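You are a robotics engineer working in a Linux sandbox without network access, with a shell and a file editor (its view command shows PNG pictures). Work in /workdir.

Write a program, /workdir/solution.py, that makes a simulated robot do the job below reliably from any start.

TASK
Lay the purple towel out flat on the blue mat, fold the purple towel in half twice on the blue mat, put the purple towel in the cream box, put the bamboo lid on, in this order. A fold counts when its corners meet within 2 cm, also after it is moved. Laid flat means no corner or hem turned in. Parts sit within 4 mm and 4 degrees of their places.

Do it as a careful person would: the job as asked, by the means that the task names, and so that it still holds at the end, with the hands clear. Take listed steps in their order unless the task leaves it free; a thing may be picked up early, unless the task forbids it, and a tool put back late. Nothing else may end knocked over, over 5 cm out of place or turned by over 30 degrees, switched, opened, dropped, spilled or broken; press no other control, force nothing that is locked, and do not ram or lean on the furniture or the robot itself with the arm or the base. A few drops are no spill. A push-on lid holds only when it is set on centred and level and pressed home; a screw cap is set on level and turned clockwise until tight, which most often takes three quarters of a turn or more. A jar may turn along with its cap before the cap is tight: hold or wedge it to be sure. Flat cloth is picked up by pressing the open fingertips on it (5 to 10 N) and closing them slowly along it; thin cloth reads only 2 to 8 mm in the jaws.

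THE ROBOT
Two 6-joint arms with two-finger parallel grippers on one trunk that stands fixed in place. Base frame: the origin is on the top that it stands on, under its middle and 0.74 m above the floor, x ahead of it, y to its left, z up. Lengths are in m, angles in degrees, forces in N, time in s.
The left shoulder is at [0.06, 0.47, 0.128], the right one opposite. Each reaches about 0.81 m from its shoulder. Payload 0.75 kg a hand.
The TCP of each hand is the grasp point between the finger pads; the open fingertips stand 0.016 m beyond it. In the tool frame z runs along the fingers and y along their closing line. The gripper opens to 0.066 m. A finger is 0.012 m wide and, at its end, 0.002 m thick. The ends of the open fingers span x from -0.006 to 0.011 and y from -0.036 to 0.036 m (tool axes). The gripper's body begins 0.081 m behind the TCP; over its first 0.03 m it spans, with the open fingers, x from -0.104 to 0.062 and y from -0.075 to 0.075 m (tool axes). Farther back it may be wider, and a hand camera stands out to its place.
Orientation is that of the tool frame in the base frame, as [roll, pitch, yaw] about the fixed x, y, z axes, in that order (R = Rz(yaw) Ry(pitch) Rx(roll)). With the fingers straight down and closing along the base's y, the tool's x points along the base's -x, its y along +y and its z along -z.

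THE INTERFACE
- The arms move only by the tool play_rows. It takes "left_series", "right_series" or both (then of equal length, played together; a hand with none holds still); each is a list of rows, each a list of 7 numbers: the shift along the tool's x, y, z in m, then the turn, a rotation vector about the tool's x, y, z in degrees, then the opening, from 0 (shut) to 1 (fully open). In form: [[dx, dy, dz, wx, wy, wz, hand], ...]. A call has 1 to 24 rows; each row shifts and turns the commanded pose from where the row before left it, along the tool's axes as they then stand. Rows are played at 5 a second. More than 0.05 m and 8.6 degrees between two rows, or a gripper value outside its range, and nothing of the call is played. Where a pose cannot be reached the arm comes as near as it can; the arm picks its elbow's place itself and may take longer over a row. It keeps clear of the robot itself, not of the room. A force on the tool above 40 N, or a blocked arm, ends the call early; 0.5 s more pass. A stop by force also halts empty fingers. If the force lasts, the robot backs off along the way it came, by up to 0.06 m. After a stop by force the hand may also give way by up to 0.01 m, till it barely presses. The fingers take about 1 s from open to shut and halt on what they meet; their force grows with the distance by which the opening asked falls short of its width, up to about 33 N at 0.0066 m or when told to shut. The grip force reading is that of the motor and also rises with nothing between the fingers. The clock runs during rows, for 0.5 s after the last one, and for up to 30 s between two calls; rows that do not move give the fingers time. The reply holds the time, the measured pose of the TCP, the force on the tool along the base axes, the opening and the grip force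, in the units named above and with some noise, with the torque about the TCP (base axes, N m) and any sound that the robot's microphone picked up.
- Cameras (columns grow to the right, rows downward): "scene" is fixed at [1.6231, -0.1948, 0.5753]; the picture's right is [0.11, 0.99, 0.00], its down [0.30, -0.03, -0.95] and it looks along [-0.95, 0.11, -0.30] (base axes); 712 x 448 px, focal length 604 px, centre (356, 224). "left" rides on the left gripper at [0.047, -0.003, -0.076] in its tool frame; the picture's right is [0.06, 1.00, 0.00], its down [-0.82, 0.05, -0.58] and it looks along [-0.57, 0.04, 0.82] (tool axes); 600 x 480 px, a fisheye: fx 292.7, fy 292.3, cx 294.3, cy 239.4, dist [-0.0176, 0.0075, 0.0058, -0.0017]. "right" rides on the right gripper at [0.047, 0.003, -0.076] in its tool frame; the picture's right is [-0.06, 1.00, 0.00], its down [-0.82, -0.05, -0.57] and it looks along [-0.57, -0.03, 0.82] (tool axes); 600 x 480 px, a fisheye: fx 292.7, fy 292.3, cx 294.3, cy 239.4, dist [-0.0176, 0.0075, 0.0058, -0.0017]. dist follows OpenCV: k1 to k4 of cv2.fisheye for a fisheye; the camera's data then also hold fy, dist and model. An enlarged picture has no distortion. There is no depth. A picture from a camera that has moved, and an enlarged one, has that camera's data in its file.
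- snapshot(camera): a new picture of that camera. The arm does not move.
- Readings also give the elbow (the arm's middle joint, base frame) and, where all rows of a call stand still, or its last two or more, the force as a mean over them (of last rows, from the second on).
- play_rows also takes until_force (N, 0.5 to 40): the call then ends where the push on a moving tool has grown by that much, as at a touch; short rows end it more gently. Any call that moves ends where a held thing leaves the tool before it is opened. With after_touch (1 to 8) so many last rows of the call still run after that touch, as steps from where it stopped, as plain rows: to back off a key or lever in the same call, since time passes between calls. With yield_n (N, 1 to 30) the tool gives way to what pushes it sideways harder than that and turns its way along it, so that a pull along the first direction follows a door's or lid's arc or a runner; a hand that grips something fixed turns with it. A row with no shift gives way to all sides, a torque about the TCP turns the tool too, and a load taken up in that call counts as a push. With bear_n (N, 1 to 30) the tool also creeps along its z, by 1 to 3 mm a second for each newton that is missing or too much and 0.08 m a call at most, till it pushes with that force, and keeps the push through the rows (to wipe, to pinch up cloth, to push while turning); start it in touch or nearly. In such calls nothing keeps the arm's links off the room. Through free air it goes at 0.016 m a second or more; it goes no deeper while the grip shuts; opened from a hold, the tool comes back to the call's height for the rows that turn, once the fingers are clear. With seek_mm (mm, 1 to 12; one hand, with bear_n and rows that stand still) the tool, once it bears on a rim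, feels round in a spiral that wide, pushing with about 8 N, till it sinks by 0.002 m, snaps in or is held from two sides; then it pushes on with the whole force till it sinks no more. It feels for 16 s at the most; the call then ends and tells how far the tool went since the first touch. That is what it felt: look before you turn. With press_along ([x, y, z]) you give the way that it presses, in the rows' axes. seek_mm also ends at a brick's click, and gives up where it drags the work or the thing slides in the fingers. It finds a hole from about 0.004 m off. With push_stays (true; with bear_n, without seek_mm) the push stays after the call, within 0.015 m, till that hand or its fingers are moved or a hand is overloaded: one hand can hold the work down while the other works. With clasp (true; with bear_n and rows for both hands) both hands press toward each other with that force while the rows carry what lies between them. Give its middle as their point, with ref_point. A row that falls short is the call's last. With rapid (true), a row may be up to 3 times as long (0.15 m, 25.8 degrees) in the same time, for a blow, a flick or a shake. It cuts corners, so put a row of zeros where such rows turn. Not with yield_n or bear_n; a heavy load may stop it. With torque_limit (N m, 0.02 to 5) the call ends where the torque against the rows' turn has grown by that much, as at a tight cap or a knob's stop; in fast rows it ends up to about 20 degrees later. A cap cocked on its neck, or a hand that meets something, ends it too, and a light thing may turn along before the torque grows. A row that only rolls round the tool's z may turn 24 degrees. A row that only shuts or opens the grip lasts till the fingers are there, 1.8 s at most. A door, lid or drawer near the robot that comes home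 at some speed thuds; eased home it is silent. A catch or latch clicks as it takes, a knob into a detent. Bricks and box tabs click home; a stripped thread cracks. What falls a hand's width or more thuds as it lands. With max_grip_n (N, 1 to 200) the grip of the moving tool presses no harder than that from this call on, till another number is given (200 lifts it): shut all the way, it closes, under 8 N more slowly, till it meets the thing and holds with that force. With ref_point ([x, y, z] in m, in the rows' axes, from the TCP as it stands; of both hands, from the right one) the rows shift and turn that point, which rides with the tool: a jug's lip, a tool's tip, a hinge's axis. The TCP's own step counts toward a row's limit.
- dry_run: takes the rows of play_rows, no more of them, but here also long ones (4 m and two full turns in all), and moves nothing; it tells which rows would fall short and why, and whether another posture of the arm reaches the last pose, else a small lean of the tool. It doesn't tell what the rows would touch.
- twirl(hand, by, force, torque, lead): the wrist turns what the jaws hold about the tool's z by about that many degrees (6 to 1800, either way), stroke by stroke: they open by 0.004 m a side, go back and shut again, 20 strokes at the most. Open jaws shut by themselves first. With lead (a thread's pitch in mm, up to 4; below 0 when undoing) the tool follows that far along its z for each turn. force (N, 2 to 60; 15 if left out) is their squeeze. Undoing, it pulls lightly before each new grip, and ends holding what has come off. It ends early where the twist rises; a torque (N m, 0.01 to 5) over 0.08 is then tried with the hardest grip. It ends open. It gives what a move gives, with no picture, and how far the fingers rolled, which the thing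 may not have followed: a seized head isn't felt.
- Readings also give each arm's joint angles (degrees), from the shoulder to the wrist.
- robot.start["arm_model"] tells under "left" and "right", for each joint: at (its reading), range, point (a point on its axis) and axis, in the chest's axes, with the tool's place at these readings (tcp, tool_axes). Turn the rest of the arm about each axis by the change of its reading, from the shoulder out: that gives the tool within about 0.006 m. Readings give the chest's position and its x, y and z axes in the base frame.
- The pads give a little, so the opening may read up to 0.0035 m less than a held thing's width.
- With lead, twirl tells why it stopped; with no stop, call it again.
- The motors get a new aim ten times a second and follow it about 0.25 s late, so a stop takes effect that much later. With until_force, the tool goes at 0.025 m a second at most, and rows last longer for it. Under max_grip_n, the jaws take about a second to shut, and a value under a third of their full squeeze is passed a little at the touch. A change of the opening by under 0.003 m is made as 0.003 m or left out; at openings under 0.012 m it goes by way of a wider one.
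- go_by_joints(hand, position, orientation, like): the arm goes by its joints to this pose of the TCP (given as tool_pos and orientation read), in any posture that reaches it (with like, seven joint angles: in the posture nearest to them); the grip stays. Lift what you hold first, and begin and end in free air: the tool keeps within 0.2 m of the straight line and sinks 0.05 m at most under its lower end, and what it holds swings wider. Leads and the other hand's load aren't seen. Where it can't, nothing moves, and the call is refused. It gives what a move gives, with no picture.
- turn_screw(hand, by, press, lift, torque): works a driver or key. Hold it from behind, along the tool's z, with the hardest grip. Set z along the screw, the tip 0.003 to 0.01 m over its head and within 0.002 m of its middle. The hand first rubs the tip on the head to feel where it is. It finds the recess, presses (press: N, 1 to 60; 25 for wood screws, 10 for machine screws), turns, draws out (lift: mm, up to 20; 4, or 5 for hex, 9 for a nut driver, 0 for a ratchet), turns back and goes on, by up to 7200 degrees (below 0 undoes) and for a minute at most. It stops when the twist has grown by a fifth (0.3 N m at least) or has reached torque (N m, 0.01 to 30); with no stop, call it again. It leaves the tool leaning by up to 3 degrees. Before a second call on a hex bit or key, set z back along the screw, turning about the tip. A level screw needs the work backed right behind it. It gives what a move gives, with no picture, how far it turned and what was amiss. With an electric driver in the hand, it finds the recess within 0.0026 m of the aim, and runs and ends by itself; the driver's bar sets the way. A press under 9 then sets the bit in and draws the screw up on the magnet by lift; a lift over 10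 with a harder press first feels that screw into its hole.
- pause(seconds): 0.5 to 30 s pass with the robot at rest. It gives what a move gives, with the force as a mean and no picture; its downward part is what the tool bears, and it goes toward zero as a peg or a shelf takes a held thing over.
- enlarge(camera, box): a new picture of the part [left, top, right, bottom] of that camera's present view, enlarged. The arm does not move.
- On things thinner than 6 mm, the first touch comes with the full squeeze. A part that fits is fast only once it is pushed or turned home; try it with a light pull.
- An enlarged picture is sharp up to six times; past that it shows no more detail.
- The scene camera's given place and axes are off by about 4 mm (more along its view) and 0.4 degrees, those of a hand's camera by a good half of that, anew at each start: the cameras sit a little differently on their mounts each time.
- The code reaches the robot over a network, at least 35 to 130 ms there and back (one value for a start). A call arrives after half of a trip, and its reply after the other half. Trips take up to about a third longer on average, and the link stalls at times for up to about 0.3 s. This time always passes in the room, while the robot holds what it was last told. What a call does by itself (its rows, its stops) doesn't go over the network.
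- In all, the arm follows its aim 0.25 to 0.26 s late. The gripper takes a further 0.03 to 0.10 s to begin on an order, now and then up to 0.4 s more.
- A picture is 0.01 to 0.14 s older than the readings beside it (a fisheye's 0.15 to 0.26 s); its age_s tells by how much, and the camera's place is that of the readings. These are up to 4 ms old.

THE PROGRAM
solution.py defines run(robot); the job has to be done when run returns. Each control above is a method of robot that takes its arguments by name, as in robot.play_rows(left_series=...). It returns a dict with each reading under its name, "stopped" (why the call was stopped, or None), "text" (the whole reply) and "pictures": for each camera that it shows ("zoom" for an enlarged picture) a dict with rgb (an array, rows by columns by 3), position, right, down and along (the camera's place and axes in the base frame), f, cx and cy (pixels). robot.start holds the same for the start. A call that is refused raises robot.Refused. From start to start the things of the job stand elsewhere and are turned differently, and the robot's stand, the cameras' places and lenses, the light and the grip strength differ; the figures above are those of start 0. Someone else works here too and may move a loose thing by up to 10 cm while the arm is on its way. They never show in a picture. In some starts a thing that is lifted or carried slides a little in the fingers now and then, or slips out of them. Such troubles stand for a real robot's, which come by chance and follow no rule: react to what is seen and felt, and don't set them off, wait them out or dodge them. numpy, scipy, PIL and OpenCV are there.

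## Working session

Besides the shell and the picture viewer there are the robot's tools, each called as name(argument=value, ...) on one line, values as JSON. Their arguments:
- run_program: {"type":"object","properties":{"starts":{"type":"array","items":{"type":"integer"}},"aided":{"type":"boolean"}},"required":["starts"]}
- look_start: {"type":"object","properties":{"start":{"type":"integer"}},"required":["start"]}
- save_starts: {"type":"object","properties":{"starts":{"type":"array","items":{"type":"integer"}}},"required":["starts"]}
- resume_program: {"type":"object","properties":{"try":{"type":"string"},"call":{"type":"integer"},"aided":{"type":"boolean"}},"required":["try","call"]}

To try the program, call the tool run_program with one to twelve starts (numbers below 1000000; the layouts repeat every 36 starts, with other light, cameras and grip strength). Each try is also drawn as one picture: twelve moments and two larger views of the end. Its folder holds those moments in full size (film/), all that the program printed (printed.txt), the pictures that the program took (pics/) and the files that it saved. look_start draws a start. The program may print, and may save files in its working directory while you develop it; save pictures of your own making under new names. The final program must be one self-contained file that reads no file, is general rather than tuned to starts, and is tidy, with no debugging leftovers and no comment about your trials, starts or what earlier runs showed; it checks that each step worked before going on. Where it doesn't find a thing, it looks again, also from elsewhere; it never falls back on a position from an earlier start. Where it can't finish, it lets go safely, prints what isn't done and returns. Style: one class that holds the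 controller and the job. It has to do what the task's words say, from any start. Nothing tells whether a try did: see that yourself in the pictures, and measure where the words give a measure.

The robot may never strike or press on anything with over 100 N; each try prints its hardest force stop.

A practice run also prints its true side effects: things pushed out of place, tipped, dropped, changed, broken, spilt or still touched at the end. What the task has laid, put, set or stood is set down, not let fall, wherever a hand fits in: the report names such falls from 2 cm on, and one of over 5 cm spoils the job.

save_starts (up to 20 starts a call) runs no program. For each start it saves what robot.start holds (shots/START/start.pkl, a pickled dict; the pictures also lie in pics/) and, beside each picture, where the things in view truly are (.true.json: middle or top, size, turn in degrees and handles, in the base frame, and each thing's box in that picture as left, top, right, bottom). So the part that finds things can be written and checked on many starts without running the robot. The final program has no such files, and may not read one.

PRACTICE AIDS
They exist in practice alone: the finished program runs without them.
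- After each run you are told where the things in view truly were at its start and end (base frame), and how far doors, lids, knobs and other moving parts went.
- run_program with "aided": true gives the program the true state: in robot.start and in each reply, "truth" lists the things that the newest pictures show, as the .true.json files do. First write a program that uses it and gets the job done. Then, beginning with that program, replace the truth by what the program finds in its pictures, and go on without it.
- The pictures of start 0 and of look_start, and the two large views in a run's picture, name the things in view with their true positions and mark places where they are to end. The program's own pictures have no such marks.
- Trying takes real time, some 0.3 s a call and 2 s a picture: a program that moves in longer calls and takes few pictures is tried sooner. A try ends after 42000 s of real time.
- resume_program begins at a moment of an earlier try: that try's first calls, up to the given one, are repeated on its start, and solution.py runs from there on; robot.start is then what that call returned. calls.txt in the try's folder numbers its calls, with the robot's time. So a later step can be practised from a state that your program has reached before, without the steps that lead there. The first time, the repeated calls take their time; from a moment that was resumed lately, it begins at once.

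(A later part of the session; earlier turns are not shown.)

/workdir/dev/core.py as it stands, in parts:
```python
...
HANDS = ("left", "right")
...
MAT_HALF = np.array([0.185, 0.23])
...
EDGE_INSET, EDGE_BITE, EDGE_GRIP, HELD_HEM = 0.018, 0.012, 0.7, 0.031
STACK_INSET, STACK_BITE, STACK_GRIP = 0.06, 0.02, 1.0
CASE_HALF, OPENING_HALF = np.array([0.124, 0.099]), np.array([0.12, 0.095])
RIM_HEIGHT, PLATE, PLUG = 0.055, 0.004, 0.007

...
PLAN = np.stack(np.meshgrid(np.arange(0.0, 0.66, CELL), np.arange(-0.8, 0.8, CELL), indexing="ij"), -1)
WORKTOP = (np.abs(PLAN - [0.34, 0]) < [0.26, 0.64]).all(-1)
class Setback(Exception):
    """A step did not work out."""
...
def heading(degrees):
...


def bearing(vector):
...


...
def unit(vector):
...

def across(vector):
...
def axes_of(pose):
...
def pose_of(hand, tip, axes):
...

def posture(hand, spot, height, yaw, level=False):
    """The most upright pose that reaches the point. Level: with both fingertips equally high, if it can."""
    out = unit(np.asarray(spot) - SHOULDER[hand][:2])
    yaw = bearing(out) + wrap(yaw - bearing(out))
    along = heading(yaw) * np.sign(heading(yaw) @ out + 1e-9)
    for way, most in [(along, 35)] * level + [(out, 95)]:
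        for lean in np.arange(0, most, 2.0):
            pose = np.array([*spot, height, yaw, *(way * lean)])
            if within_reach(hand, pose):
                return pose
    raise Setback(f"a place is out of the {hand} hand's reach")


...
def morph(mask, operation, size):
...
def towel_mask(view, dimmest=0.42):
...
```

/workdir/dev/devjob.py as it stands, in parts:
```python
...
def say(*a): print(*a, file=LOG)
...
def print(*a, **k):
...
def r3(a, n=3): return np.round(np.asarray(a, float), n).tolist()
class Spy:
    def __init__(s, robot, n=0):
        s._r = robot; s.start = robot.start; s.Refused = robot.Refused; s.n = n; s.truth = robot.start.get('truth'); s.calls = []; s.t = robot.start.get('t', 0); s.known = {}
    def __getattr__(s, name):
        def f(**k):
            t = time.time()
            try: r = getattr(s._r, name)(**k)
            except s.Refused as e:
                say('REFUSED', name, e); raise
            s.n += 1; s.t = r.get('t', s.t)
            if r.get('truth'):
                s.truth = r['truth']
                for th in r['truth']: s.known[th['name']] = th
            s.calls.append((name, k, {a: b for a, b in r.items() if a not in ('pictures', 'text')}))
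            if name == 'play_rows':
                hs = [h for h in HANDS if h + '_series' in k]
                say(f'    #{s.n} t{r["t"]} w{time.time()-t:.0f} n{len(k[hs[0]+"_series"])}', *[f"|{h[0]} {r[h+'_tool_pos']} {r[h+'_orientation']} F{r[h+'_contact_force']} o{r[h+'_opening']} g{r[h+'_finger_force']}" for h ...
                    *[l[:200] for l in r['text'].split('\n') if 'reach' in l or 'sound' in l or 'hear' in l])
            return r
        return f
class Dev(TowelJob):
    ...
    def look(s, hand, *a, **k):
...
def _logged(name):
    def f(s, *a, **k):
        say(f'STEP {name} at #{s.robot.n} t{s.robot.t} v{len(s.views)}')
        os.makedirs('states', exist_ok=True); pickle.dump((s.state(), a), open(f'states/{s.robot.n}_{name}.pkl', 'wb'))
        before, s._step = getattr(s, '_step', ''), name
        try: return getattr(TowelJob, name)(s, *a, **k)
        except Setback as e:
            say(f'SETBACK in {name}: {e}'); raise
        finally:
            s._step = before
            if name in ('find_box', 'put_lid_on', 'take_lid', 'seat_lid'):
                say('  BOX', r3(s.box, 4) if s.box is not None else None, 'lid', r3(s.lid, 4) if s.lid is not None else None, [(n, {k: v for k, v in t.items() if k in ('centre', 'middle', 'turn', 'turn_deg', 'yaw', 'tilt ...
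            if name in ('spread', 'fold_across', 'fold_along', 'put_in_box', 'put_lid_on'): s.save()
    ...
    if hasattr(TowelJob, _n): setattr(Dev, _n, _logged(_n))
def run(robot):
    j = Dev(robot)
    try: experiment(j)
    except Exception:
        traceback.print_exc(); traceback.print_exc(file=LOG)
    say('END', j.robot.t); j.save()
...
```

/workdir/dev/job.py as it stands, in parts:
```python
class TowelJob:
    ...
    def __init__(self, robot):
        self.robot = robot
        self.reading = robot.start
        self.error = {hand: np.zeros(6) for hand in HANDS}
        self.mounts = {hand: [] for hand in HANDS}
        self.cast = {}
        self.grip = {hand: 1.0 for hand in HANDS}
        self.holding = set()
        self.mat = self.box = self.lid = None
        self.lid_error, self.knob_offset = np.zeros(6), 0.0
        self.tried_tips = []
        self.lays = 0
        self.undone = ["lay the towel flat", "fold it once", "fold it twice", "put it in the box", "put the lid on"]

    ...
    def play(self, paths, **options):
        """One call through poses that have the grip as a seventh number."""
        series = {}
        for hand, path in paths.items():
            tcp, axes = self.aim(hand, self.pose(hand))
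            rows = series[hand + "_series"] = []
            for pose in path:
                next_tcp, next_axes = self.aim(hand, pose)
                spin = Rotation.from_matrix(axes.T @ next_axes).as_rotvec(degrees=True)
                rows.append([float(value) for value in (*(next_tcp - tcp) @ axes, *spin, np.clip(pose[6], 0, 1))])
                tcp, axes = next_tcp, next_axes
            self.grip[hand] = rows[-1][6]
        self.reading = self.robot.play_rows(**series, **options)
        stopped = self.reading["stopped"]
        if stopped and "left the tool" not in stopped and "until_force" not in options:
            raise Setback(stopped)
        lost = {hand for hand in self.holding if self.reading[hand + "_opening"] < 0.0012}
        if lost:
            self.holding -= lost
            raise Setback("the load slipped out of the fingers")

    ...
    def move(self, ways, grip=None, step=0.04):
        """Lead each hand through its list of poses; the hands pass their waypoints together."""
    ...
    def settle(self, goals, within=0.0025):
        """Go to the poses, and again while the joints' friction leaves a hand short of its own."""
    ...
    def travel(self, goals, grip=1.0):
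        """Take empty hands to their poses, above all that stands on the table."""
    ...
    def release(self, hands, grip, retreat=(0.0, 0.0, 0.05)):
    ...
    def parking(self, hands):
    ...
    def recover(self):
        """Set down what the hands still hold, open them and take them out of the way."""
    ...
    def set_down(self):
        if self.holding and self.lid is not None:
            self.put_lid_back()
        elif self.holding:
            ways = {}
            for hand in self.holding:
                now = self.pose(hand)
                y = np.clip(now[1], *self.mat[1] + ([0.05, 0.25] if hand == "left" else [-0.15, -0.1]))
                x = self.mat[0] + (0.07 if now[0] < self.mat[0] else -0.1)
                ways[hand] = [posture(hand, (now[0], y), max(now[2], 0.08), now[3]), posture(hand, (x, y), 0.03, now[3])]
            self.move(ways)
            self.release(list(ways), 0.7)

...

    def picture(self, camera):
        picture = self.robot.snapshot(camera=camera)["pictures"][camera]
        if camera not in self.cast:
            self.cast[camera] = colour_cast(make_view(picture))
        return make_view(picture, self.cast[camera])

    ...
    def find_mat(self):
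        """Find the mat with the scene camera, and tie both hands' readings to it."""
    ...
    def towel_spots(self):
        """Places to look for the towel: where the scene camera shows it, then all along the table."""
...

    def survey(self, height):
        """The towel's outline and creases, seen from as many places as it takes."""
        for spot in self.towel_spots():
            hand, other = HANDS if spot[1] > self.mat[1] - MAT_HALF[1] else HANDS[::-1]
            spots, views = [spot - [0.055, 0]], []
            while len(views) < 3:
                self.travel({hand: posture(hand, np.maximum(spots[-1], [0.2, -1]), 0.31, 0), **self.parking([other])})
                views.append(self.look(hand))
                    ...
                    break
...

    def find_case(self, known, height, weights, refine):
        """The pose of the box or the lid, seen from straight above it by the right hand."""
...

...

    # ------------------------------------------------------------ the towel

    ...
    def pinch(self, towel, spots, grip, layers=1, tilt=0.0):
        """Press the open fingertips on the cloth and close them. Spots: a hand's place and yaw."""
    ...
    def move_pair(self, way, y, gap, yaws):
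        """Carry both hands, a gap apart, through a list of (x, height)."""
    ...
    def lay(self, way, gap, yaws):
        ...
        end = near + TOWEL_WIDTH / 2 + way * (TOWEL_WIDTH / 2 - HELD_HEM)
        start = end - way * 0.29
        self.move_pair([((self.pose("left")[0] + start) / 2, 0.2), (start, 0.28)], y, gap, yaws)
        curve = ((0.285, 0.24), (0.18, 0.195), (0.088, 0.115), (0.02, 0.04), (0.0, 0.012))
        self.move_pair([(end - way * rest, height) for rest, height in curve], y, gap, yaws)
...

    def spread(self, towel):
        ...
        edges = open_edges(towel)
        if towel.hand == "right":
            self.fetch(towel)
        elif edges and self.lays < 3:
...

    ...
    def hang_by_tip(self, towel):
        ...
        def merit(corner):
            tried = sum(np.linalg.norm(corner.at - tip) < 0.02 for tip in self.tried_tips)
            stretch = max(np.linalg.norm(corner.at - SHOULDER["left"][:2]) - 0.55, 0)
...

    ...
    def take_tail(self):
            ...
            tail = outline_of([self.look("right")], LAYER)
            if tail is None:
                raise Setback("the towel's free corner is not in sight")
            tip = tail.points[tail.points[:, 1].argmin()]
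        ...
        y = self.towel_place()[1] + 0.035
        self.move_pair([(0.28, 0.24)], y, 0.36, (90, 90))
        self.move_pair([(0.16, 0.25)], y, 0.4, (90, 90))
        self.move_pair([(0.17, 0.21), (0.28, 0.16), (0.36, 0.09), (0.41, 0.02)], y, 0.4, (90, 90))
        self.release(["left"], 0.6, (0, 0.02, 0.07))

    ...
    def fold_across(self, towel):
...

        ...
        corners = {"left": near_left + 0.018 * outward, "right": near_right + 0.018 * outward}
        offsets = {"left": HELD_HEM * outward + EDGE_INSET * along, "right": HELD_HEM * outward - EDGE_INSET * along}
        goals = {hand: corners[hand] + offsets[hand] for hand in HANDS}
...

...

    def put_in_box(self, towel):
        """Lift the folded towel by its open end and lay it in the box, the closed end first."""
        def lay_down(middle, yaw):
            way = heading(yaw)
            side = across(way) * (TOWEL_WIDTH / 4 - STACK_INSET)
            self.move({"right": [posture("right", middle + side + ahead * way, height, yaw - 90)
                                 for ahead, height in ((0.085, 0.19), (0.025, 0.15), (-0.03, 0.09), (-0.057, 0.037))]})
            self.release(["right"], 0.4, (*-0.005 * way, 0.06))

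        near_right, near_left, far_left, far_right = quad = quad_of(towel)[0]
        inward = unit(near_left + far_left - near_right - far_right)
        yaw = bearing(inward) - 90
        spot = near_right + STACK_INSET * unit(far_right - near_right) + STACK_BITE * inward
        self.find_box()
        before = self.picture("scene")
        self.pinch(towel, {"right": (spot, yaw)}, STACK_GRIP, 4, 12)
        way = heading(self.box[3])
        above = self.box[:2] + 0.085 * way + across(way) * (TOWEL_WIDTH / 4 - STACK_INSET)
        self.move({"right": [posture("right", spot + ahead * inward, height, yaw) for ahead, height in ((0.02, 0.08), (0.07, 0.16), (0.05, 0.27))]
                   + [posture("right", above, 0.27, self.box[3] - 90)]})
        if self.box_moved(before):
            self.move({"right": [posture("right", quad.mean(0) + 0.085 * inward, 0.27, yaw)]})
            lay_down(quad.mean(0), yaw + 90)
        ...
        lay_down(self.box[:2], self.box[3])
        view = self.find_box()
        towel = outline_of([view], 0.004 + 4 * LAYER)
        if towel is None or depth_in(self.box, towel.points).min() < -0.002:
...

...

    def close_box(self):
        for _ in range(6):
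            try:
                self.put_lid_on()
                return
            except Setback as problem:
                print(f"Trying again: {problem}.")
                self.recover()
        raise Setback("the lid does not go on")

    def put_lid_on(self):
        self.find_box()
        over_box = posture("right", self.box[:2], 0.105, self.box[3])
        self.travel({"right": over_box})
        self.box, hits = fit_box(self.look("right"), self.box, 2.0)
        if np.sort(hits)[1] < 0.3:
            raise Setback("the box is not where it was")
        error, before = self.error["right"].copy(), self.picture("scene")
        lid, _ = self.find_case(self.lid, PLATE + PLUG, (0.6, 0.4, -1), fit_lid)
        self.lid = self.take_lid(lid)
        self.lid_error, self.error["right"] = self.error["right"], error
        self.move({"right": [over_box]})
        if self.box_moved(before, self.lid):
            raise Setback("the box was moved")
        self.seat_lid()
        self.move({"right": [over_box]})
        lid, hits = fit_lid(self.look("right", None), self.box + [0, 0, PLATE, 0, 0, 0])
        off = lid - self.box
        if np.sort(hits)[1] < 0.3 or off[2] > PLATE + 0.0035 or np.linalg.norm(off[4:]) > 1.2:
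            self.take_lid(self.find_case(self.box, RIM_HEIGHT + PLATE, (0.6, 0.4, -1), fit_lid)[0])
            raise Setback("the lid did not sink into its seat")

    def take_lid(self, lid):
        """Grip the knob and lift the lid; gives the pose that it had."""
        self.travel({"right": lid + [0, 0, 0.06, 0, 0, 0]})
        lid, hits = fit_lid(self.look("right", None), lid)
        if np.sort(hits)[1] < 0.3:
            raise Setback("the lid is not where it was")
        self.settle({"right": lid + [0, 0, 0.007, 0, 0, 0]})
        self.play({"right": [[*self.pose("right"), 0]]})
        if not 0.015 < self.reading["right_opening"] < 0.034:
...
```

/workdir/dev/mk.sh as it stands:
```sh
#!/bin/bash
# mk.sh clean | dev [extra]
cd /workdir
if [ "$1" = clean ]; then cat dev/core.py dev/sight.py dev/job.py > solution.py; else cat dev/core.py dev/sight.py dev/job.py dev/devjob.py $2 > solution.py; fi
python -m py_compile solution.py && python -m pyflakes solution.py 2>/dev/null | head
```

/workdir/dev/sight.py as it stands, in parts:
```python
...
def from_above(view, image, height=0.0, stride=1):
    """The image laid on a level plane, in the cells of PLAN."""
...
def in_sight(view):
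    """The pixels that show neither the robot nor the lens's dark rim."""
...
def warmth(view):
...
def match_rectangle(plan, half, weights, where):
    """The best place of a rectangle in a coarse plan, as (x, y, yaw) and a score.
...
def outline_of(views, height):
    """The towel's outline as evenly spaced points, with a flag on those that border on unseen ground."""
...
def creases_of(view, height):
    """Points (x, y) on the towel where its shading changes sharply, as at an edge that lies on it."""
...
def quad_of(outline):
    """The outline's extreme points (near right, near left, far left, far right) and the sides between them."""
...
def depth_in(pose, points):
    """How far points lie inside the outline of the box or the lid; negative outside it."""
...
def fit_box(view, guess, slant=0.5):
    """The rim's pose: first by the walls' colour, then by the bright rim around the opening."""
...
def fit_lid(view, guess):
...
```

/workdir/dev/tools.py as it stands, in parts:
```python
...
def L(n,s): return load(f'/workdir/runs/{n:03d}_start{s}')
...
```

View /workdir/view/a.png

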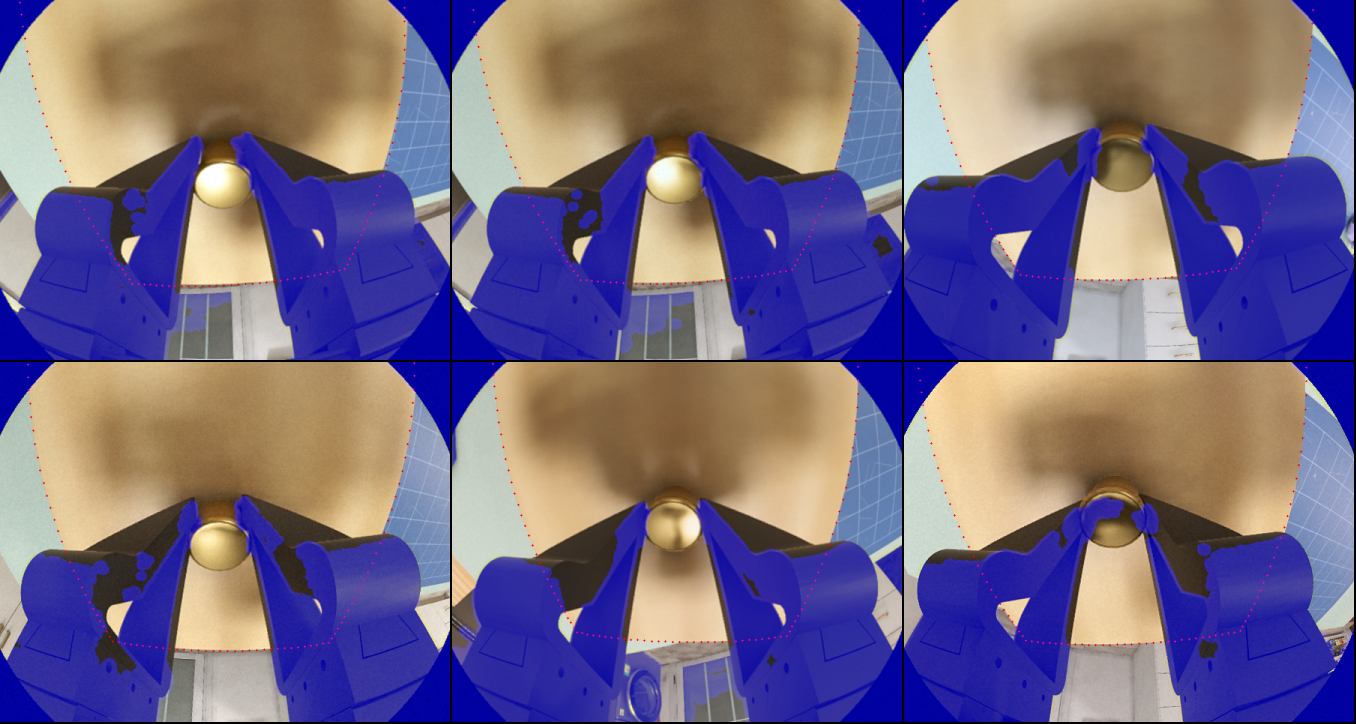

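```bash
cd /workdir; sed -n '/STEP take_lid at #178/,/STEP take_lid at #200/p' runs/012_start18/log.txt | grep -v BOX| cut -c1-200; python - <<'E'
exec(open('/workdir/dev/tools.py').read())
V,C=L(12,18)
for n in range(187,199):
    c=C[n-1]; t=[x for x in c[2].get('truth') or [] if x['name'] in('bamboo lid','cream box') and 'centre' in x]
    print(n,c[0],[(x['centre'],x['yaw'],x['tilt']) for x in t])
E
```

```text
STEP take_lid at #178 t265.3 v63
    #179 t268.6 w8 n6 |r [0.3081, -0.5245, 0.0944] [-174.8, 1.2, -171.9] F[0.6, -1.7, 3.3] o0.0658 g0.1 
    #180 look right v63 False [-4.  -2.5  2.6] [3.3 2.9 0.8] pose [ 0.304 -0.527  0.081  8.962 -0.901 -1.689] cpu 0.0
    #181 t269.7 w3 n2 |r [0.3128, -0.5195, 0.0297] [-175.2, -1.1, -169.7] F[-2.3, -1.3, 13.1] o0.066 g0.1 
    #182 t270.4 w3 n1 |r [0.3128, -0.5194, 0.0295] [-175.2, -1.0, -169.7] F[-5.0, -3.1, 24.3] o0.0656 g0.0 
    #183 t271.2 w4 n1 |r [0.3128, -0.5192, 0.0294] [-175.1, -0.9, -169.7] F[-8.2, -5.6, 37.0] o0.0655 g0.0 
    #184 t272.6 w6 n1 |r [0.3167, -0.5125, 0.0285] [-175.5, 0.2, -170.0] F[-7.6, -0.3, 24.5] o0.0218 g32.8 
    #185 t273.9 w6 n4 |r [0.3058, -0.5162, 0.1024] [-176.8, -0.3, -169.2] F[0.7, 1.9, -6.5] o0.0218 g33.5 
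    #186 t275.9 w8 n7 |r [0.3844, -0.2726, 0.1269] [-177.1, 4.1, 173.7] F[-5.8, -3.8, -2.8] o0.0218 g33.1 
    #187 scene v64
STEP seat_lid at #187 t275.9 v65
    #188 look right v65 False [-4.  -2.5  2.6] [3.3 2.9 0.8] pose [ 0.381 -0.275  0.113 -5.581  0.907 -0.018] cpu 0.0
    #189 t277.4 w6 n1 |r [0.3931, -0.2614, 0.108] [-180.0, 5.2, 173.8] F[0.4, 2.2, 0.4] o0.0218 g32.9 
    #190 t278.1 w4 n1 |r [0.3903, -0.2646, 0.0886] [-180.0, 4.8, 174.3] F[-0.5, 0.9, 0.2] o0.0218 g33.2 
    #191 t278.9 w7 n1 |r [0.3808, -0.2733, 0.0817] [-179.7, 4.2, 174.4] F[7.4, 7.3, -1.9] o0.0218 g33.1 
    #192 t279.8 w10 n2 |r [0.3814, -0.2746, 0.0817] [-176.8, 1.9, 174.5] F[-6.8, -4.5, 7.4] o0.0218 g33.4 
    #193 t281.2 w11 n1 |r [0.3834, -0.2772, 0.0823] [-176.2, 2.1, 174.5] F[-4.9, -4.8, 7.1] o0.0656 g0.1 
    #194 t281.9 w8 n1 |r [0.381, -0.278, 0.1014] [-175.0, 0.5, 174.3] F[-1.0, -0.5, -3.5] o0.066 g0.1 
    #195 t282.7 w5 n1 |r [0.3853, -0.2675, 0.1197] [-176.8, 3.0, 173.7] F[0.6, 0.3, -3.7] o0.066 g0.2 
    #196 look right v66 False [-4.  -2.5  2.6] [3.3 2.9 0.8] pose [ 0.381 -0.27   0.106 -5.524 -0.215 -0.21 ] cpu 0.0
    #197 t285.0 w6 n8 |l [0.3002, 0.4188, 0.2678] [179.5, 1.5, 174.3] F[2.5, -2.6, 1.5] o0.0655 g0.2 |r [0.3646, -0.2683, 0.334] [-177.9, 3.9, 175.3] F[-5.5, -3.8, -6.1] o0.066 g0.0 
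    #198 look right v67 True [-4.3 -2.5  2.4] [3.3 2.7 0.9] pose [ 0.361 -0.271  0.32  -3.938  0.997  0.953] cpu 0.2
    #199 t289.9 w11 n14 |l [0.2995, 0.4191, 0.2674] [179.5, 1.4, 174.3] F[0.6, -2.1, 2.1] o0.0655 g0.1 |r [0.3551, -0.2642, 0.325] [-177.2, -3.3, -96.8] F[4.0, 2.7, 1.9] o0.066 g0.1 
    #200 look right v68 True [-5.  -2.7  2.2] [3.3 3.3 0.7] pose [ 0.35  -0.267  0.311 84.059 -0.925 -0.281] cpu 0.2
STEP take_lid at #200 t289.9 v69
187 snapshot [([0.379, -0.269, 0.028], 84.0, 0), ([0.384, -0.273, 0.117], 83.0, 2)]
188 snapshot [([0.379, -0.269, 0.028], 84.0, 0), ([0.385, -0.272, 0.118], 83.0, 2)]
189 play_rows [([0.379, -0.269, 0.028], 84.0, 0), ([0.394, -0.261, 0.098], 83.0, 4)]
190 play_rows [([0.379, -0.269, 0.028], 84.0, 0), ([0.391, -0.265, 0.079], 83.0, 4)]
191 play_rows [([0.375, -0.274, 0.028], 84.0, 0), ([0.382, -0.273, 0.072], 83.0, 3)]
192 play_rows [([0.374, -0.275, 0.028], 84.0, 0), ([0.381, -0.275, 0.072], 83.0, 0)]
193 play_rows [([0.374, -0.275, 0.028], 84.0, 0), ([0.386, -0.256, 0.072], 83.0, 0)]
194 play_rows [([0.374, -0.275, 0.028], 84.0, 0), ([0.386, -0.259, 0.072], 83.0, 0)]
195 play_rows [([0.374, -0.275, 0.028], 84.0, 0), ([0.386, -0.259, 0.072], 83.0, 0)]
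196 snapshot [([0.374, -0.275, 0.028], 84.0, 0), ([0.386, -0.259, 0.072], 83.0, 0)]
197 play_rows [([0.374, -0.275, 0.028], 84.0, 0), ([0.386, -0.259, 0.072], 83.0, 0)]
198 snapshot [([0.374, -0.275, 0.028], 84.0, 0), ([0.386, -0.259, 0.072], 83.0, 0)]
```

```bash
cd /workdir; cp dev/job.py dev/job_v1.py; python - <<'E'
def sub(p,pairs):
    s=open(p).read()
    for a,b in pairs:
        assert s.count(a)==1,(a,s.count(a))
        s=s.replace(a,b)
    open(p,'w').write(s)
def between(p,a,b,new):
    s=open(p).read(); i=s.index(a); j=s.index(b,i); open(p,'w').write(s[:i]+new+s[j:])
sub('dev/core.py',[('''def posture(hand, spot, height, yaw, level=False):
    """The most upright pose that reaches the point. Level: with both fingertips equally high, if it can."""''',
'''def posture(hand, spot, height, yaw, level=False, standoff=0.0):
    """The most upright pose that reaches the point, or points at it from a standoff.

    Level: with both fingertips equally high, if it can."""'''),
('''            pose = np.array([*spot, height, yaw, *(way * lean)])
''','''            pose = np.array([*spot, height, yaw, *(way * lean)])
            pose[:3] -= standoff * axes_of(pose)[:, 2]
'''),
('RIM_HEIGHT, PLATE, PLUG = 0.055, 0.004, 0.007','RIM_HEIGHT, PLATE, PLUG, KNOB_GRIP = 0.055, 0.005, 0.007, 0.008')])
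J='dev/job.py'
sub(J,[('''        self.lid_error, self.knob_offset = np.zeros(6), 0.0
''','''        self.knob_offset = 0.0
        self.lid_on_box = self.just_moved = False
'''),
('''        self.reading = self.robot.play_rows(**series, **options)
        stopped = self.reading["stopped"]
        if stopped and "left the tool" not in stopped and "until_force" not in options:''','''        self.reading, self.just_moved = self.robot.play_rows(**series, **options), True
        stopped = self.reading["stopped"]
        if stopped and "left the tool" not in stopped:'''),
('''    def picture(self, camera):
        picture =''','''    def picture(self, camera):
        """Pictures lag behind the readings, so the arms come to rest first."""
        if self.just_moved:
            self.reading, self.just_moved = self.robot.pause(seconds=0.5), False
        picture ='''),
('''                y = np.clip(now[1], *self.mat[1] + ([0.05, 0.25] if hand == "left" else [-0.15, -0.1]))''',
'''                y = np.clip(now[1], *self.mat[1] + ([0.16, 0.25] if hand == "left" else [-0.11, -0.08]))'''),
])
between(J,'    def survey(self','    def find_case(','''    def hand_for(self, spot):
        return "left" if spot[1] > self.mat[1] - MAT_HALF[1] + 0.05 else "right"

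    def survey(self, height):
        """The towel's outline and creases, seen from as many places as it takes."""
        for spot in self.towel_spots():
            aims, views = {self.hand_for(spot): spot - [0.04, 0]}, []
            if abs(spot[1] - self.mat[1]) < 0.15:
                aims = {"left": spot + [-0.06, 0.13], "right": spot + [-0.06, -0.13]}
            while len(views) < 5:
                self.travel(self.parking(HANDS) | {hand: posture(hand, np.maximum(aim, [0.2, -1]), 0, 0, standoff=0.29)
                                                   for hand, aim in aims.items()})
                views += [self.look(hand) for hand in aims]
                towel = outline_of(views, height)
                if towel is None or towel.unseen.sum() < 8:
                    break
                unseen = towel.points[towel.unseen]
                missing = unseen[cKDTree([view.at[:2] for view in views]).query(unseen)[0].argmax()]
                aims = {self.hand_for(missing): missing}
            if towel is not None:
                towel.creases = max((creases_of(view, height) for view in views), key=len)
                return towel
        raise Setback("the towel is not in sight")

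''')
between(J,'    def find_case(','    # ------------------------------------------------------------ the towel','''    def find_case(self, places, height, weights, refine, where, spread):
        """The pose of the box or the lid, seen from straight above it by the right hand."""
        for place in places:
            for _ in range(3):
                spot = place[:2] - 0.02 * heading(place[2])
                self.travel({"right": posture("right", spot, 0.255 + height, place[2]), **self.parking(["left"])})
                view = self.look("right", spread)
                plan = from_above(view, np.where(in_sight(view), warmth(view) - 0.1, 0), height, 2)
                found, score = match_rectangle(np.where(where[::2, ::2], plan, -0.14), CASE_HALF, weights, where & WORKTOP)
                if score < 0.05:
                    break
                if np.linalg.norm(found[:2] - place[:2]) > 0.035:
                    found[2] = place[2] + np.clip(found[2] - place[2], -25, 25)
                elif abs(found[2] - place[2]) < 12:
                    pose, hits = refine(view, np.array([*found[:2], height, found[2], 0, 0]))
                    if np.sort(hits)[1] > 0.5:
                        return pose, view
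                place = found
        raise Setback("the box or the lid is not in sight")

    def places(self, known, sides):
        """Where to look for a thing (x, y, yaw): where it was last seen, then at these distances from the mat."""
        return ([] if known is None else [known[[0, 1, 3]]]) + [np.array([0.33, self.mat[1] + side, 0]) for side in sides]

    def find_box(self):
        self.box, view = self.find_case(self.places(self.box, (-0.36, -0.52, -0.2)), RIM_HEIGHT, (-0.6, 1.6, -1), fit_box,
                                        PLAN[..., 1] < self.mat[1] + MAT_HALF[1], (0.003, 0.02))
        return view

    def find_lid(self):
        if self.lid_on_box:
            places, height, where = self.places(self.box, (-0.36,)), RIM_HEIGHT + PLATE, depth_in(self.box, PLAN) > -0.15
        else:
            places, height, where = self.places(self.lid, (-0.58, -0.42, -0.2)), PLUG + PLATE, depth_in(self.box, PLAN) < 0
        return self.find_case(places, height, (0.6, 0.4, -1), fit_lid, where, None)[0]

    def box_moved(self, before):
        """Whether the box's foot, as the scene camera sees it, has changed since an earlier picture."""
        now = self.picture("scene")
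        toward = (PLAN - self.box[:2]) @ unit(now.at[:2] - self.box[:2])
        band = (np.abs(depth_in(self.box, PLAN)) < 0.035) & (toward > 0.02)
        for view in (before, now):
            band &= from_above(view, in_sight(view) & ~morph(towel_mask(view, 0.2), cv2.MORPH_DILATE, 7)) > 0.99
        change = np.abs(from_above(now, warmth(now)) - from_above(before, warmth(before)))[band]
        return band.any() and np.mean(change > 0.1) > 0.1

''')
sub(J,[('''        start = end - way * 0.29
        self.move_pair([((self.pose("left")[0] + start) / 2, 0.2), (start, 0.28)], y, gap, yaws)
        curve = ((0.285, 0.24), (0.18, 0.195), (0.088, 0.115), (0.02, 0.04), (0.0, 0.012))''',
'''        start = np.clip(end - way * 0.35, 0.13, 0.55)
        self.move_pair([((self.pose("left")[0] + start) / 2, 0.23), (start, 0.32)], y, gap, yaws)
        curve = ((0.265, 0.24), (0.18, 0.19), (0.088, 0.115), (0.02, 0.04), (0.0, 0.012))'''),
('''        if towel.hand == "right":
''','''        if self.hand_for(towel.points.mean(0)) == "right":
'''),
('''np.linalg.norm(corner.at - tip) < 0.02 for tip in self.tried_tips)''','''np.linalg.norm(corner.at - tip) < 0.12 for tip in self.tried_tips[-2:])'''),
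('''            if tail is None:
                raise Setback("the towel's free corner is not in sight")''','''            if tail is None or tail.points[:, 1].min() > 0.19:
                raise Setback("the towel's free corner has not trailed out")'''),
('''        self.move_pair([(0.28, 0.24)], y, 0.36, (90, 90))
        self.move_pair([(0.16, 0.25)], y, 0.4, (90, 90))
        self.move_pair([(0.17, 0.21), (0.28, 0.16),''','''        self.move_pair([(0.28, 0.27)], y, 0.36, (90, 90))
        self.move_pair([(0.14, 0.31)], y, 0.405, (90, 90))
        self.move_pair([(0.2, 0.215), (0.28, 0.16),'''),
('''(0.36, 0.09), (0.41, 0.02)], y, 0.4, (90, 90))''','''(0.36, 0.09), (0.41, 0.02)], y, 0.405, (90, 90))'''),
('''        offsets = {"left": HELD_HEM * outward + EDGE_INSET * along, "right": HELD_HEM * outward - EDGE_INSET * along}''',
'''        offsets = {hand: HELD_HEM * outward + (0.005 + side * EDGE_INSET) * along for hand, side in zip(HANDS, (1, -1))}'''),
])
between(J,'    def put_in_box(','        view = self.find_box()\n        towel','''    def put_in_box(self, towel):
        """Lift the folded towel by its open end and lay it in the box, the closed end first."""
        def lay_down(middle, yaw, stages):
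            way = heading(yaw)
            self.move({"right": [posture("right", middle + 0.006 * across(way) + ahead * way, height, yaw - 90) for ahead, height in stages]})

        near_right, near_left, far_left, far_right = quad = quad_of(towel)[0]
        inward = unit(near_left + far_left - near_right - far_right)
        yaw = bearing(inward) - 90
        spot = near_right + STACK_INSET * unit(far_right - near_right) + STACK_BITE * inward
        self.find_box()
        before = self.picture("scene")
        self.pinch(towel, {"right": (spot, yaw)}, STACK_GRIP, 4, 12)
        self.move({"right": [posture("right", spot + ahead * inward, height, yaw) for ahead, height in ((0.02, 0.08), (0.07, 0.16), (0.05, 0.25))]})
        lay_down(self.box[:2], self.box[3], [(0.075, 0.25), (0.075, 0.22)])
        moved = self.box_moved(before)
        place = (quad.mean(0), yaw + 90) if moved else (self.box[:2], self.box[3])
        lay_down(*place, [(0.075, 0.25)] * moved + [(0.075, 0.18), (0.052, 0.148), (-0.002, 0.09), (-0.027, 0.037)])
        self.release(["right"], 0.4, (*-0.005 * heading(place[1]), 0.06))
        if moved:
            raise Setback("the box was moved")
''')
between(J,'    def close_box(','\n\ndef run(robot)','''    def close_box(self):
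        for _ in range(5):
            try:
                if self.lid_on_box:
                    self.take_lid(self.find_lid())
                    self.put_lid_back()
                self.put_lid_on()
                return
            except Setback as problem:
                print(f"Trying again: {problem}.")
                self.recover()
        raise Setback("the lid does not go on")

    def put_lid_on(self):
        """Measure the box from close above it, fetch the lid, seat it, and check it from the same place."""
        self.find_box()
        over_box = posture("right", self.box[:2], 0.105, self.box[3])
        self.travel({"right": over_box})
        self.box, hits = fit_box(self.look("right"), self.box, 2.0)
        if np.sort(hits)[1] < 0.3:
            raise Setback("the box is not where it was")
        self.lid = self.take_lid(self.find_lid())
        self.move({"right": [over_box]})
        self.seat_lid()
        self.move({"right": [over_box]}, grip=1.0)
        lid, hits = fit_lid(self.look("right", None), self.box + [0, 0, PLATE, 0, 0, 0])
        off = lid - self.box
        if np.sort(hits)[1] < 0.3 or off[2] > PLATE + 0.0025 or np.linalg.norm(off[4:]) > 1.1:
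            raise Setback("the lid did not sink into its seat")

    def take_lid(self, lid):
        """Grip the knob and lift the lid; gives the pose that it had."""
        self.travel({"right": lid + [0, 0, 0.055, 0, 0, 0]})
        lid, hits = fit_lid(self.look("right", None), lid)
        if np.sort(hits)[1] < 0.3:
            raise Setback("the lid is not where it was")
        self.settle({"right": lid + [0, 0, KNOB_GRIP, 0, 0, 0]})
        self.knob_offset = (lid - self.pose("right"))[:2] @ heading(lid[3])
        self.play({"right": [[*self.pose("right"), 0]]})
        if not 0.015 < self.reading["right_opening"] < 0.034:
            self.release(["right"], 1.0)
            raise Setback("the fingers missed the knob")
        self.holding.add("right")
        self.lid_on_box = False
        self.move({"right": [lid + [0, 0, 0.105 - lid[2], 0, 0, 0]]}, step=0.03)
        return lid

    def held_lid(self):
        """A function that gives the hand's pose for a pose of the lid, as the lid now sits in the fingers."""
        view, hand = self.look("right", None), self.pose("right")
        guess = hand + [*self.knob_offset * heading(hand[3]), -KNOB_GRIP, 0, 0, 0]
        lid, hits = fit_rectangle(view, view.red - view.blue, CASE_HALF, guess,
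                                  np.array([0.001, 0.001, 0.005, 3, 4, 4]), (0.025, 0.01, 0.004), 0.02)
        if np.sort(hits)[1] < 0.1:
            raise Setback("the lid cannot be made out in the hand")
        offset, twist = (hand - lid)[:3] @ axes_of(lid), axes_of(lid).T @ axes_of(hand)
        return lambda goal: pose_of("right", goal[:3] + axes_of(goal) @ offset, axes_of(goal) @ twist)

    def seat_lid(self):
        """Set the lid on level, and circle it under a light push until its plug sinks into the box."""
        seat = self.held_lid()(self.box + [0, 0, PLATE, 0, 0, 0])
        for radius in (0.006, 0.011):
            self.settle({"right": seat + [0, 0, PLUG + 0.007, 0, 0, 0]}, 0.002)
            circle = [radius * heading(self.box[3] + angle) for angle in range(0, 391, 30)]
            self.play({"right": [[*(self.pose("right") + [*shift, 0, 0, 0, 0]), 0] for shift in [(0, 0)] * 5 + circle + [(0, 0)] * 3]}, bear_n=3)
            if self.pose("right")[2] < seat[2] + 0.004:
                self.lid_on_box = True
                self.release(["right"], 0.6, (0, 0, 0.035))
                return
        raise Setback("the lid does not find its seat")

    def put_lid_back(self):
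        now = self.pose("right")
        self.move({"right": [np.array([*now[:2], 0.11, now[3], 0, 0])] + [self.lid + [0, 0, rise, 0, 0, 0] for rise in (0.1, 0.025)]})
        self.play({"right": [[*self.pose("right"), 0]] * 7}, bear_n=2)
        self.release(["right"], 0.6)
''')
E
python - <<'E'
p='/workdir/dev/devjob.py'; s=open(p).read()
s=s.replace("""            t = time.time()
            try: r =""","""            t = time.time()
            if s.t > CAP: raise KeyboardInterrupt('cap')
            try: r =""").replace("class Spy:","CAP = 450\nclass Spy:").replace("    except Exception:\n        traceback.print_exc(); traceback","    except (Exception, KeyboardInterrupt):\n        traceback.print_exc(limit=-3); traceback")
s=s.replace("""            if name == 'play_rows':
""","""            if name == 'play_rows' and s.lidlog:
                say('      lid', *[(t['centre'], t['yaw'], t['tilt']) for t in r.get('truth') or [] if t['name'] in ('bamboo lid', 'cream box') and 'centre' in t])
            if name == 'play_rows':
""").replace("s.known = {}","s.known = {}; s.lidlog = False")
s=s.replace("        before, s._step = getattr(s, '_step', ''), name\n","        before, s._step = getattr(s, '_step', ''), name\n        s.robot.lidlog |= name == 'take_lid'\n")
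s=s.replace("if 'box' in n or 'lid' in n","if n in ('cream box', 'bamboo lid')")
s=s.replace("def run(robot):\n    j = Dev","""_fit_rectangle = fit_rectangle
def fit_rectangle(view, image, half, pose, *a):
    p, h = _fit_rectangle(view, image, half, pose, *a); say('      fit', r3(p[:3], 4), r3(p[3:], 2), r3(h, 2)); return p, h
def run(robot):
    j = Dev""")
open(p,'w').write(s)
E
cat > dev/x_lid.py <<'E'
CAP = 170
def experiment(j):
    j.find_mat(); j.close_box(); j.recover()
E
dev/mk.sh dev dev/x_lid.py
```

```text
(no output)
```

run_program(starts=[10,13,15,16,18,21,22,23], aided=true)

```text
start 10: the program ran to its end; ended at 129 s after 92 calls; force stops 0; side effects: none; picture: runs/013_start10/film.png
truly, at the start (base frame, m): purple towel middle [0.308, 0.438, 0.022], its own corners [[0.32, 0.36, 0.003], [0.42, 0.476, 0.012], [0.198, 0.51, 0.003], [0.344, 0.369, 0.051]], 30% lying open; blue mat top [0.335, 0.105, 0.0], turned 90.0 degrees; cream box top [0.286, -0.207, 0.005], turned 109.0 degrees; cream box middle [0.286, -0.207, 0.028], turned 109.0 degrees; bamboo lid middle [0.302, -0.488, 0.017], turned 92.0 degrees
truly, at the end (base frame, m): purple towel middle [0.308, 0.438, 0.022], its own corners [[0.32, 0.36, 0.003], [0.42, 0.476, 0.012], [0.198, 0.51, 0.003], [0.344, 0.369, 0.051]], 30% lying open; blue mat top [0.335, 0.105, 0.0], turned 90.0 degrees; cream box top [0.28, -0.208, 0.005], turned 110.0 degrees; cream box middle [0.28, -0.208, 0.028], turned 110.0 degrees; bamboo lid middle [0.281, -0.207, 0.065], turned 110.0 degrees
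Trying again: the load slipped out of the fingers.
Trying again: the lid did not sink into its seat.

start 13: the program ran to its end; ended at 55 s after 39 calls; force stops 0; side effects: none; picture: runs/013_start13/film.png
truly, at the start (base frame, m): purple towel middle [0.348, 0.484, 0.026], its own corners [[0.354, 0.401, 0.003], [0.447, 0.522, 0.008], [0.267, 0.506, 0.009], [0.381, 0.397, 0.047]], 21% lying open; blue mat top [0.385, 0.155, 0.0], turned 90.0 degrees; cream box top [0.379, -0.181, 0.005], turned 95.0 degrees; cream box middle [0.379, -0.181, 0.028], turned 95.0 degrees; bamboo lid middle [0.394, -0.43, 0.017], turned 88.0 degrees
truly, at the end (base frame, m): purple towel middle [0.348, 0.484, 0.026], its own corners [[0.354, 0.401, 0.003], [0.447, 0.522, 0.008], [0.267, 0.506, 0.009], [0.381, 0.397, 0.047]], 21% lying open; blue mat top [0.385, 0.155, 0.0], turned 90.0 degrees; cream box top [0.377, -0.181, 0.005], turned 95.0 degrees; cream box middle [0.377, -0.181, 0.028], turned 95.0 degrees; bamboo lid middle [0.379, -0.18, 0.065], turned 95.0 degrees; plug-in lamp tube middle [0.292, -0.365, -0.177], turned 90.0 degrees; plug-in lamp tube middle [0.292, -0.31, -0.177], turned 90.0 degrees; plug-in lamp tube middle [0.292, -0.255, -0.177], turned 90.0 degrees

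start 15: the program ran to its end; ended at 47 s after 36 calls; force stops 0; side effects: none; picture: runs/013_start15/film.png
truly, at the start (base frame, m): purple towel middle [0.318, 0.472, 0.026], its own corners [[0.321, 0.391, 0.003], [0.42, 0.501, 0.01], [0.205, 0.516, 0.003], [0.35, 0.383, 0.045]], 23% lying open; blue mat top [0.385, 0.105, 0.0], turned 90.0 degrees; cream box middle [0.316, -0.211, 0.028], turned 66.0 degrees; bamboo lid middle [0.333, -0.477, 0.017], turned 93.0 degrees
truly, at the end (base frame, m): purple towel middle [0.318, 0.472, 0.026], its own corners [[0.321, 0.391, 0.003], [0.42, 0.501, 0.01], [0.205, 0.516, 0.003], [0.35, 0.383, 0.045]], 23% lying open; blue mat top [0.385, 0.105, 0.0], turned 90.0 degrees; cream box top [0.315, -0.211, 0.005], turned 66.0 degrees; cream box middle [0.315, -0.211, 0.028], turned 66.0 degrees; bamboo lid middle [0.317, -0.211, 0.065], turned 66.0 degrees

start 16: the program ran to its end; ended at 48 s after 35 calls; force stops 0; side effects: none; picture: runs/013_start16/film.png
truly, at the start (base frame, m): purple towel middle [0.318, 0.486, 0.02], its own corners [[0.312, 0.407, 0.003], [0.441, 0.487, 0.009], [0.239, 0.565, 0.003], [0.274, 0.401, 0.003]], 32% lying open; blue mat top [0.385, 0.155, 0.0], turned 90.0 degrees; cream box top [0.332, -0.167, 0.005], turned 106.0 degrees; cream box middle [0.332, -0.167, 0.028], turned 106.0 degrees; bamboo lid middle [0.332, -0.438, 0.017], turned 92.0 degrees
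truly, at the end (base frame, m): purple towel middle [0.318, 0.486, 0.02], its own corners [[0.312, 0.407, 0.003], [0.441, 0.487, 0.009], [0.239, 0.565, 0.003], [0.274, 0.401, 0.003]], 32% lying open; blue mat top [0.385, 0.155, 0.0], turned 90.0 degrees; cream box top [0.335, -0.166, 0.005], turned 106.0 degrees; cream box middle [0.335, -0.166, 0.028], turned 106.0 degrees; bamboo lid middle [0.336, -0.166, 0.065], turned 106.0 degrees; plug-in lamp tube middle [0.292, -0.365, -0.177], turned 90.0 degrees; plug-in lamp tube middle [0.292, -0.31, -0.177], turned 90.0 degrees; plug-in lamp tube middle [0.292, -0.255, -0.177], turned 90.0 degrees

start 18: the program ran to its end; ended at 69 s after 54 calls; force stops 0; side effects: none; picture: runs/013_start18/film.png
truly, at the start (base frame, m): purple towel middle [0.403, 0.353, 0.026], its own corners [[0.406, 0.274, 0.003], [0.497, 0.401, 0.008], [0.322, 0.37, 0.005], [0.464, 0.279, 0.039]], 22% lying open; blue mat top [0.385, 0.055, 0.0], turned 90.0 degrees; cream box top [0.379, -0.269, 0.005], turned 84.0 degrees; cream box middle [0.379, -0.269, 0.028], turned 84.0 degrees; bamboo lid middle [0.385, -0.528, 0.017], turned 97.0 degrees; mirror pan middle [0.319, 0.25, -0.172], turned 90.0 degrees; lamp cover board middle [0.245, 0.25, -0.187], turned 90.0 degrees
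truly, at the end (base frame, m): purple towel middle [0.403, 0.353, 0.026], its own corners [[0.406, 0.274, 0.003], [0.497, 0.401, 0.008], [0.322, 0.37, 0.005], [0.464, 0.279, 0.039]], 22% lying open; blue mat top [0.385, 0.055, 0.0], turned 90.0 degrees; cream box top [0.383, -0.272, 0.005], turned 84.0 degrees; cream box middle [0.383, -0.272, 0.028], turned 84.0 degrees; bamboo lid middle [0.384, -0.271, 0.065], turned 84.0 degrees; lamp tube board middle [0.245, -0.36, -0.183], turned 90.0 degrees
Trying again: the lid is not where it was.

start 21: the program ran to its end; ended at 175 s after 120 calls; force stops 0; side effects: none; picture: runs/013_start21/film.png
truly, at the start (base frame, m): purple towel middle [0.402, 0.505, 0.025], its own corners [[0.378, 0.43, 0.003], [0.506, 0.512, 0.005], [0.297, 0.595, 0.003], [0.413, 0.42, 0.053]], 22% lying open; blue mat top [0.385, 0.155, 0.0], turned 90.0 degrees; cream box top [0.336, -0.203, 0.005], turned 89.0 degrees; cream box middle [0.336, -0.203, 0.028], turned 89.0 degrees; bamboo lid middle [0.358, -0.424, 0.017], turned 88.0 degrees
truly, at the end (base frame, m): purple towel middle [0.402, 0.505, 0.025], its own corners [[0.378, 0.43, 0.003], [0.506, 0.512, 0.005], [0.297, 0.595, 0.003], [0.413, 0.42, 0.053]], 22% lying open; blue mat top [0.385, 0.155, 0.0], turned 90.0 degrees; cream box top [0.335, -0.208, 0.005], turned 89.0 degrees; cream box middle [0.335, -0.208, 0.028], turned 89.0 degrees; bamboo lid middle [0.344, -0.207, 0.069], turned 88.0 degrees
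Trying again: the lid did not sink into its seat.
Trying again: the lid did not sink into its seat.
Trying again: the box or the lid is not in sight.
Trying again: the box or the lid is not in sight.
Traceback (most recent call last):
  File "solution.py", line 636, in move
    self.play({hand: path[:24] for hand, path in paths.items()})
    ~~~~~~~~~^^^^^^^^^^^^^^^^^^^^^^^^^^^^^^^^^^^^^^^^^^^^^^^^^^^
  File "solution.py", line 609, in play
    self.reading, self.just_moved = self.robot.play_rows(**series, **options), True
                                    ~~~~~~~~~~~~~~~~~~~~^^^^^^^^^^^^^^^^^^^^^
  File "solution.py", line 1171, in f
    if s.t > CAP: raise KeyboardInterrupt('cap')
                  ^^^^^^^^^^^^^^^^^^^^^^^^^^^^^^
KeyboardInterrupt: cap

start 22: the program ran to its end; ended at 45 s after 35 calls; force stops 0; side effects: none; picture: runs/013_start22/film.png
truly, at the start (base frame, m): purple towel middle [0.345, 0.393, 0.024], its own corners [[0.354, 0.308, 0.003], [0.448, 0.424, 0.009], [0.226, 0.425, 0.003], [0.381, 0.298, 0.043]], 24% lying open; blue mat top [0.385, 0.055, 0.0], turned 90.0 degrees; cream box top [0.38, -0.289, 0.005], turned 85.0 degrees; cream box middle [0.38, -0.289, 0.028], turned 85.0 degrees; bamboo lid middle [0.347, -0.518, 0.017], turned 93.0 degrees
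truly, at the end (base frame, m): purple towel middle [0.345, 0.393, 0.024], its own corners [[0.354, 0.308, 0.003], [0.448, 0.424, 0.009], [0.226, 0.425, 0.003], [0.381, 0.298, 0.043]], 24% lying open; blue mat top [0.385, 0.055, 0.0], turned 90.0 degrees; cream box top [0.379, -0.287, 0.005], turned 85.0 degrees; cream box middle [0.379, -0.287, 0.028], turned 85.0 degrees; bamboo lid middle [0.38, -0.288, 0.065], turned 85.0 degrees

start 23: the program ran to its end; ended at 67 s after 48 calls; force stops 0; side effects: none; picture: runs/013_start23/film.png
truly, at the start (base frame, m): purple towel middle [0.373, 0.405, 0.021], its own corners [[0.356, 0.328, 0.003], [0.489, 0.397, 0.005], [0.294, 0.497, 0.003], [0.369, 0.31, 0.053]], 30% lying open; blue mat top [0.385, 0.055, 0.0], turned 90.0 degrees; cream box top [0.383, -0.289, 0.005], turned 94.0 degrees; cream box middle [0.383, -0.289, 0.028], turned 94.0 degrees; bamboo lid middle [0.378, -0.538, 0.017], turned 94.0 degrees
truly, at the end (base frame, m): purple towel middle [0.373, 0.405, 0.021], its own corners [[0.356, 0.328, 0.003], [0.489, 0.397, 0.005], [0.294, 0.497, 0.003], [0.369, 0.31, 0.053]], 30% lying open; blue mat top [0.385, 0.055, 0.0], turned 90.0 degrees; cream box top [0.321, -0.293, 0.005], turned 94.0 degrees; cream box middle [0.321, -0.293, 0.028], turned 94.0 degrees; bamboo lid middle [0.322, -0.292, 0.065], turned 94.0 degrees
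Trying again: the box is not where it was.
```

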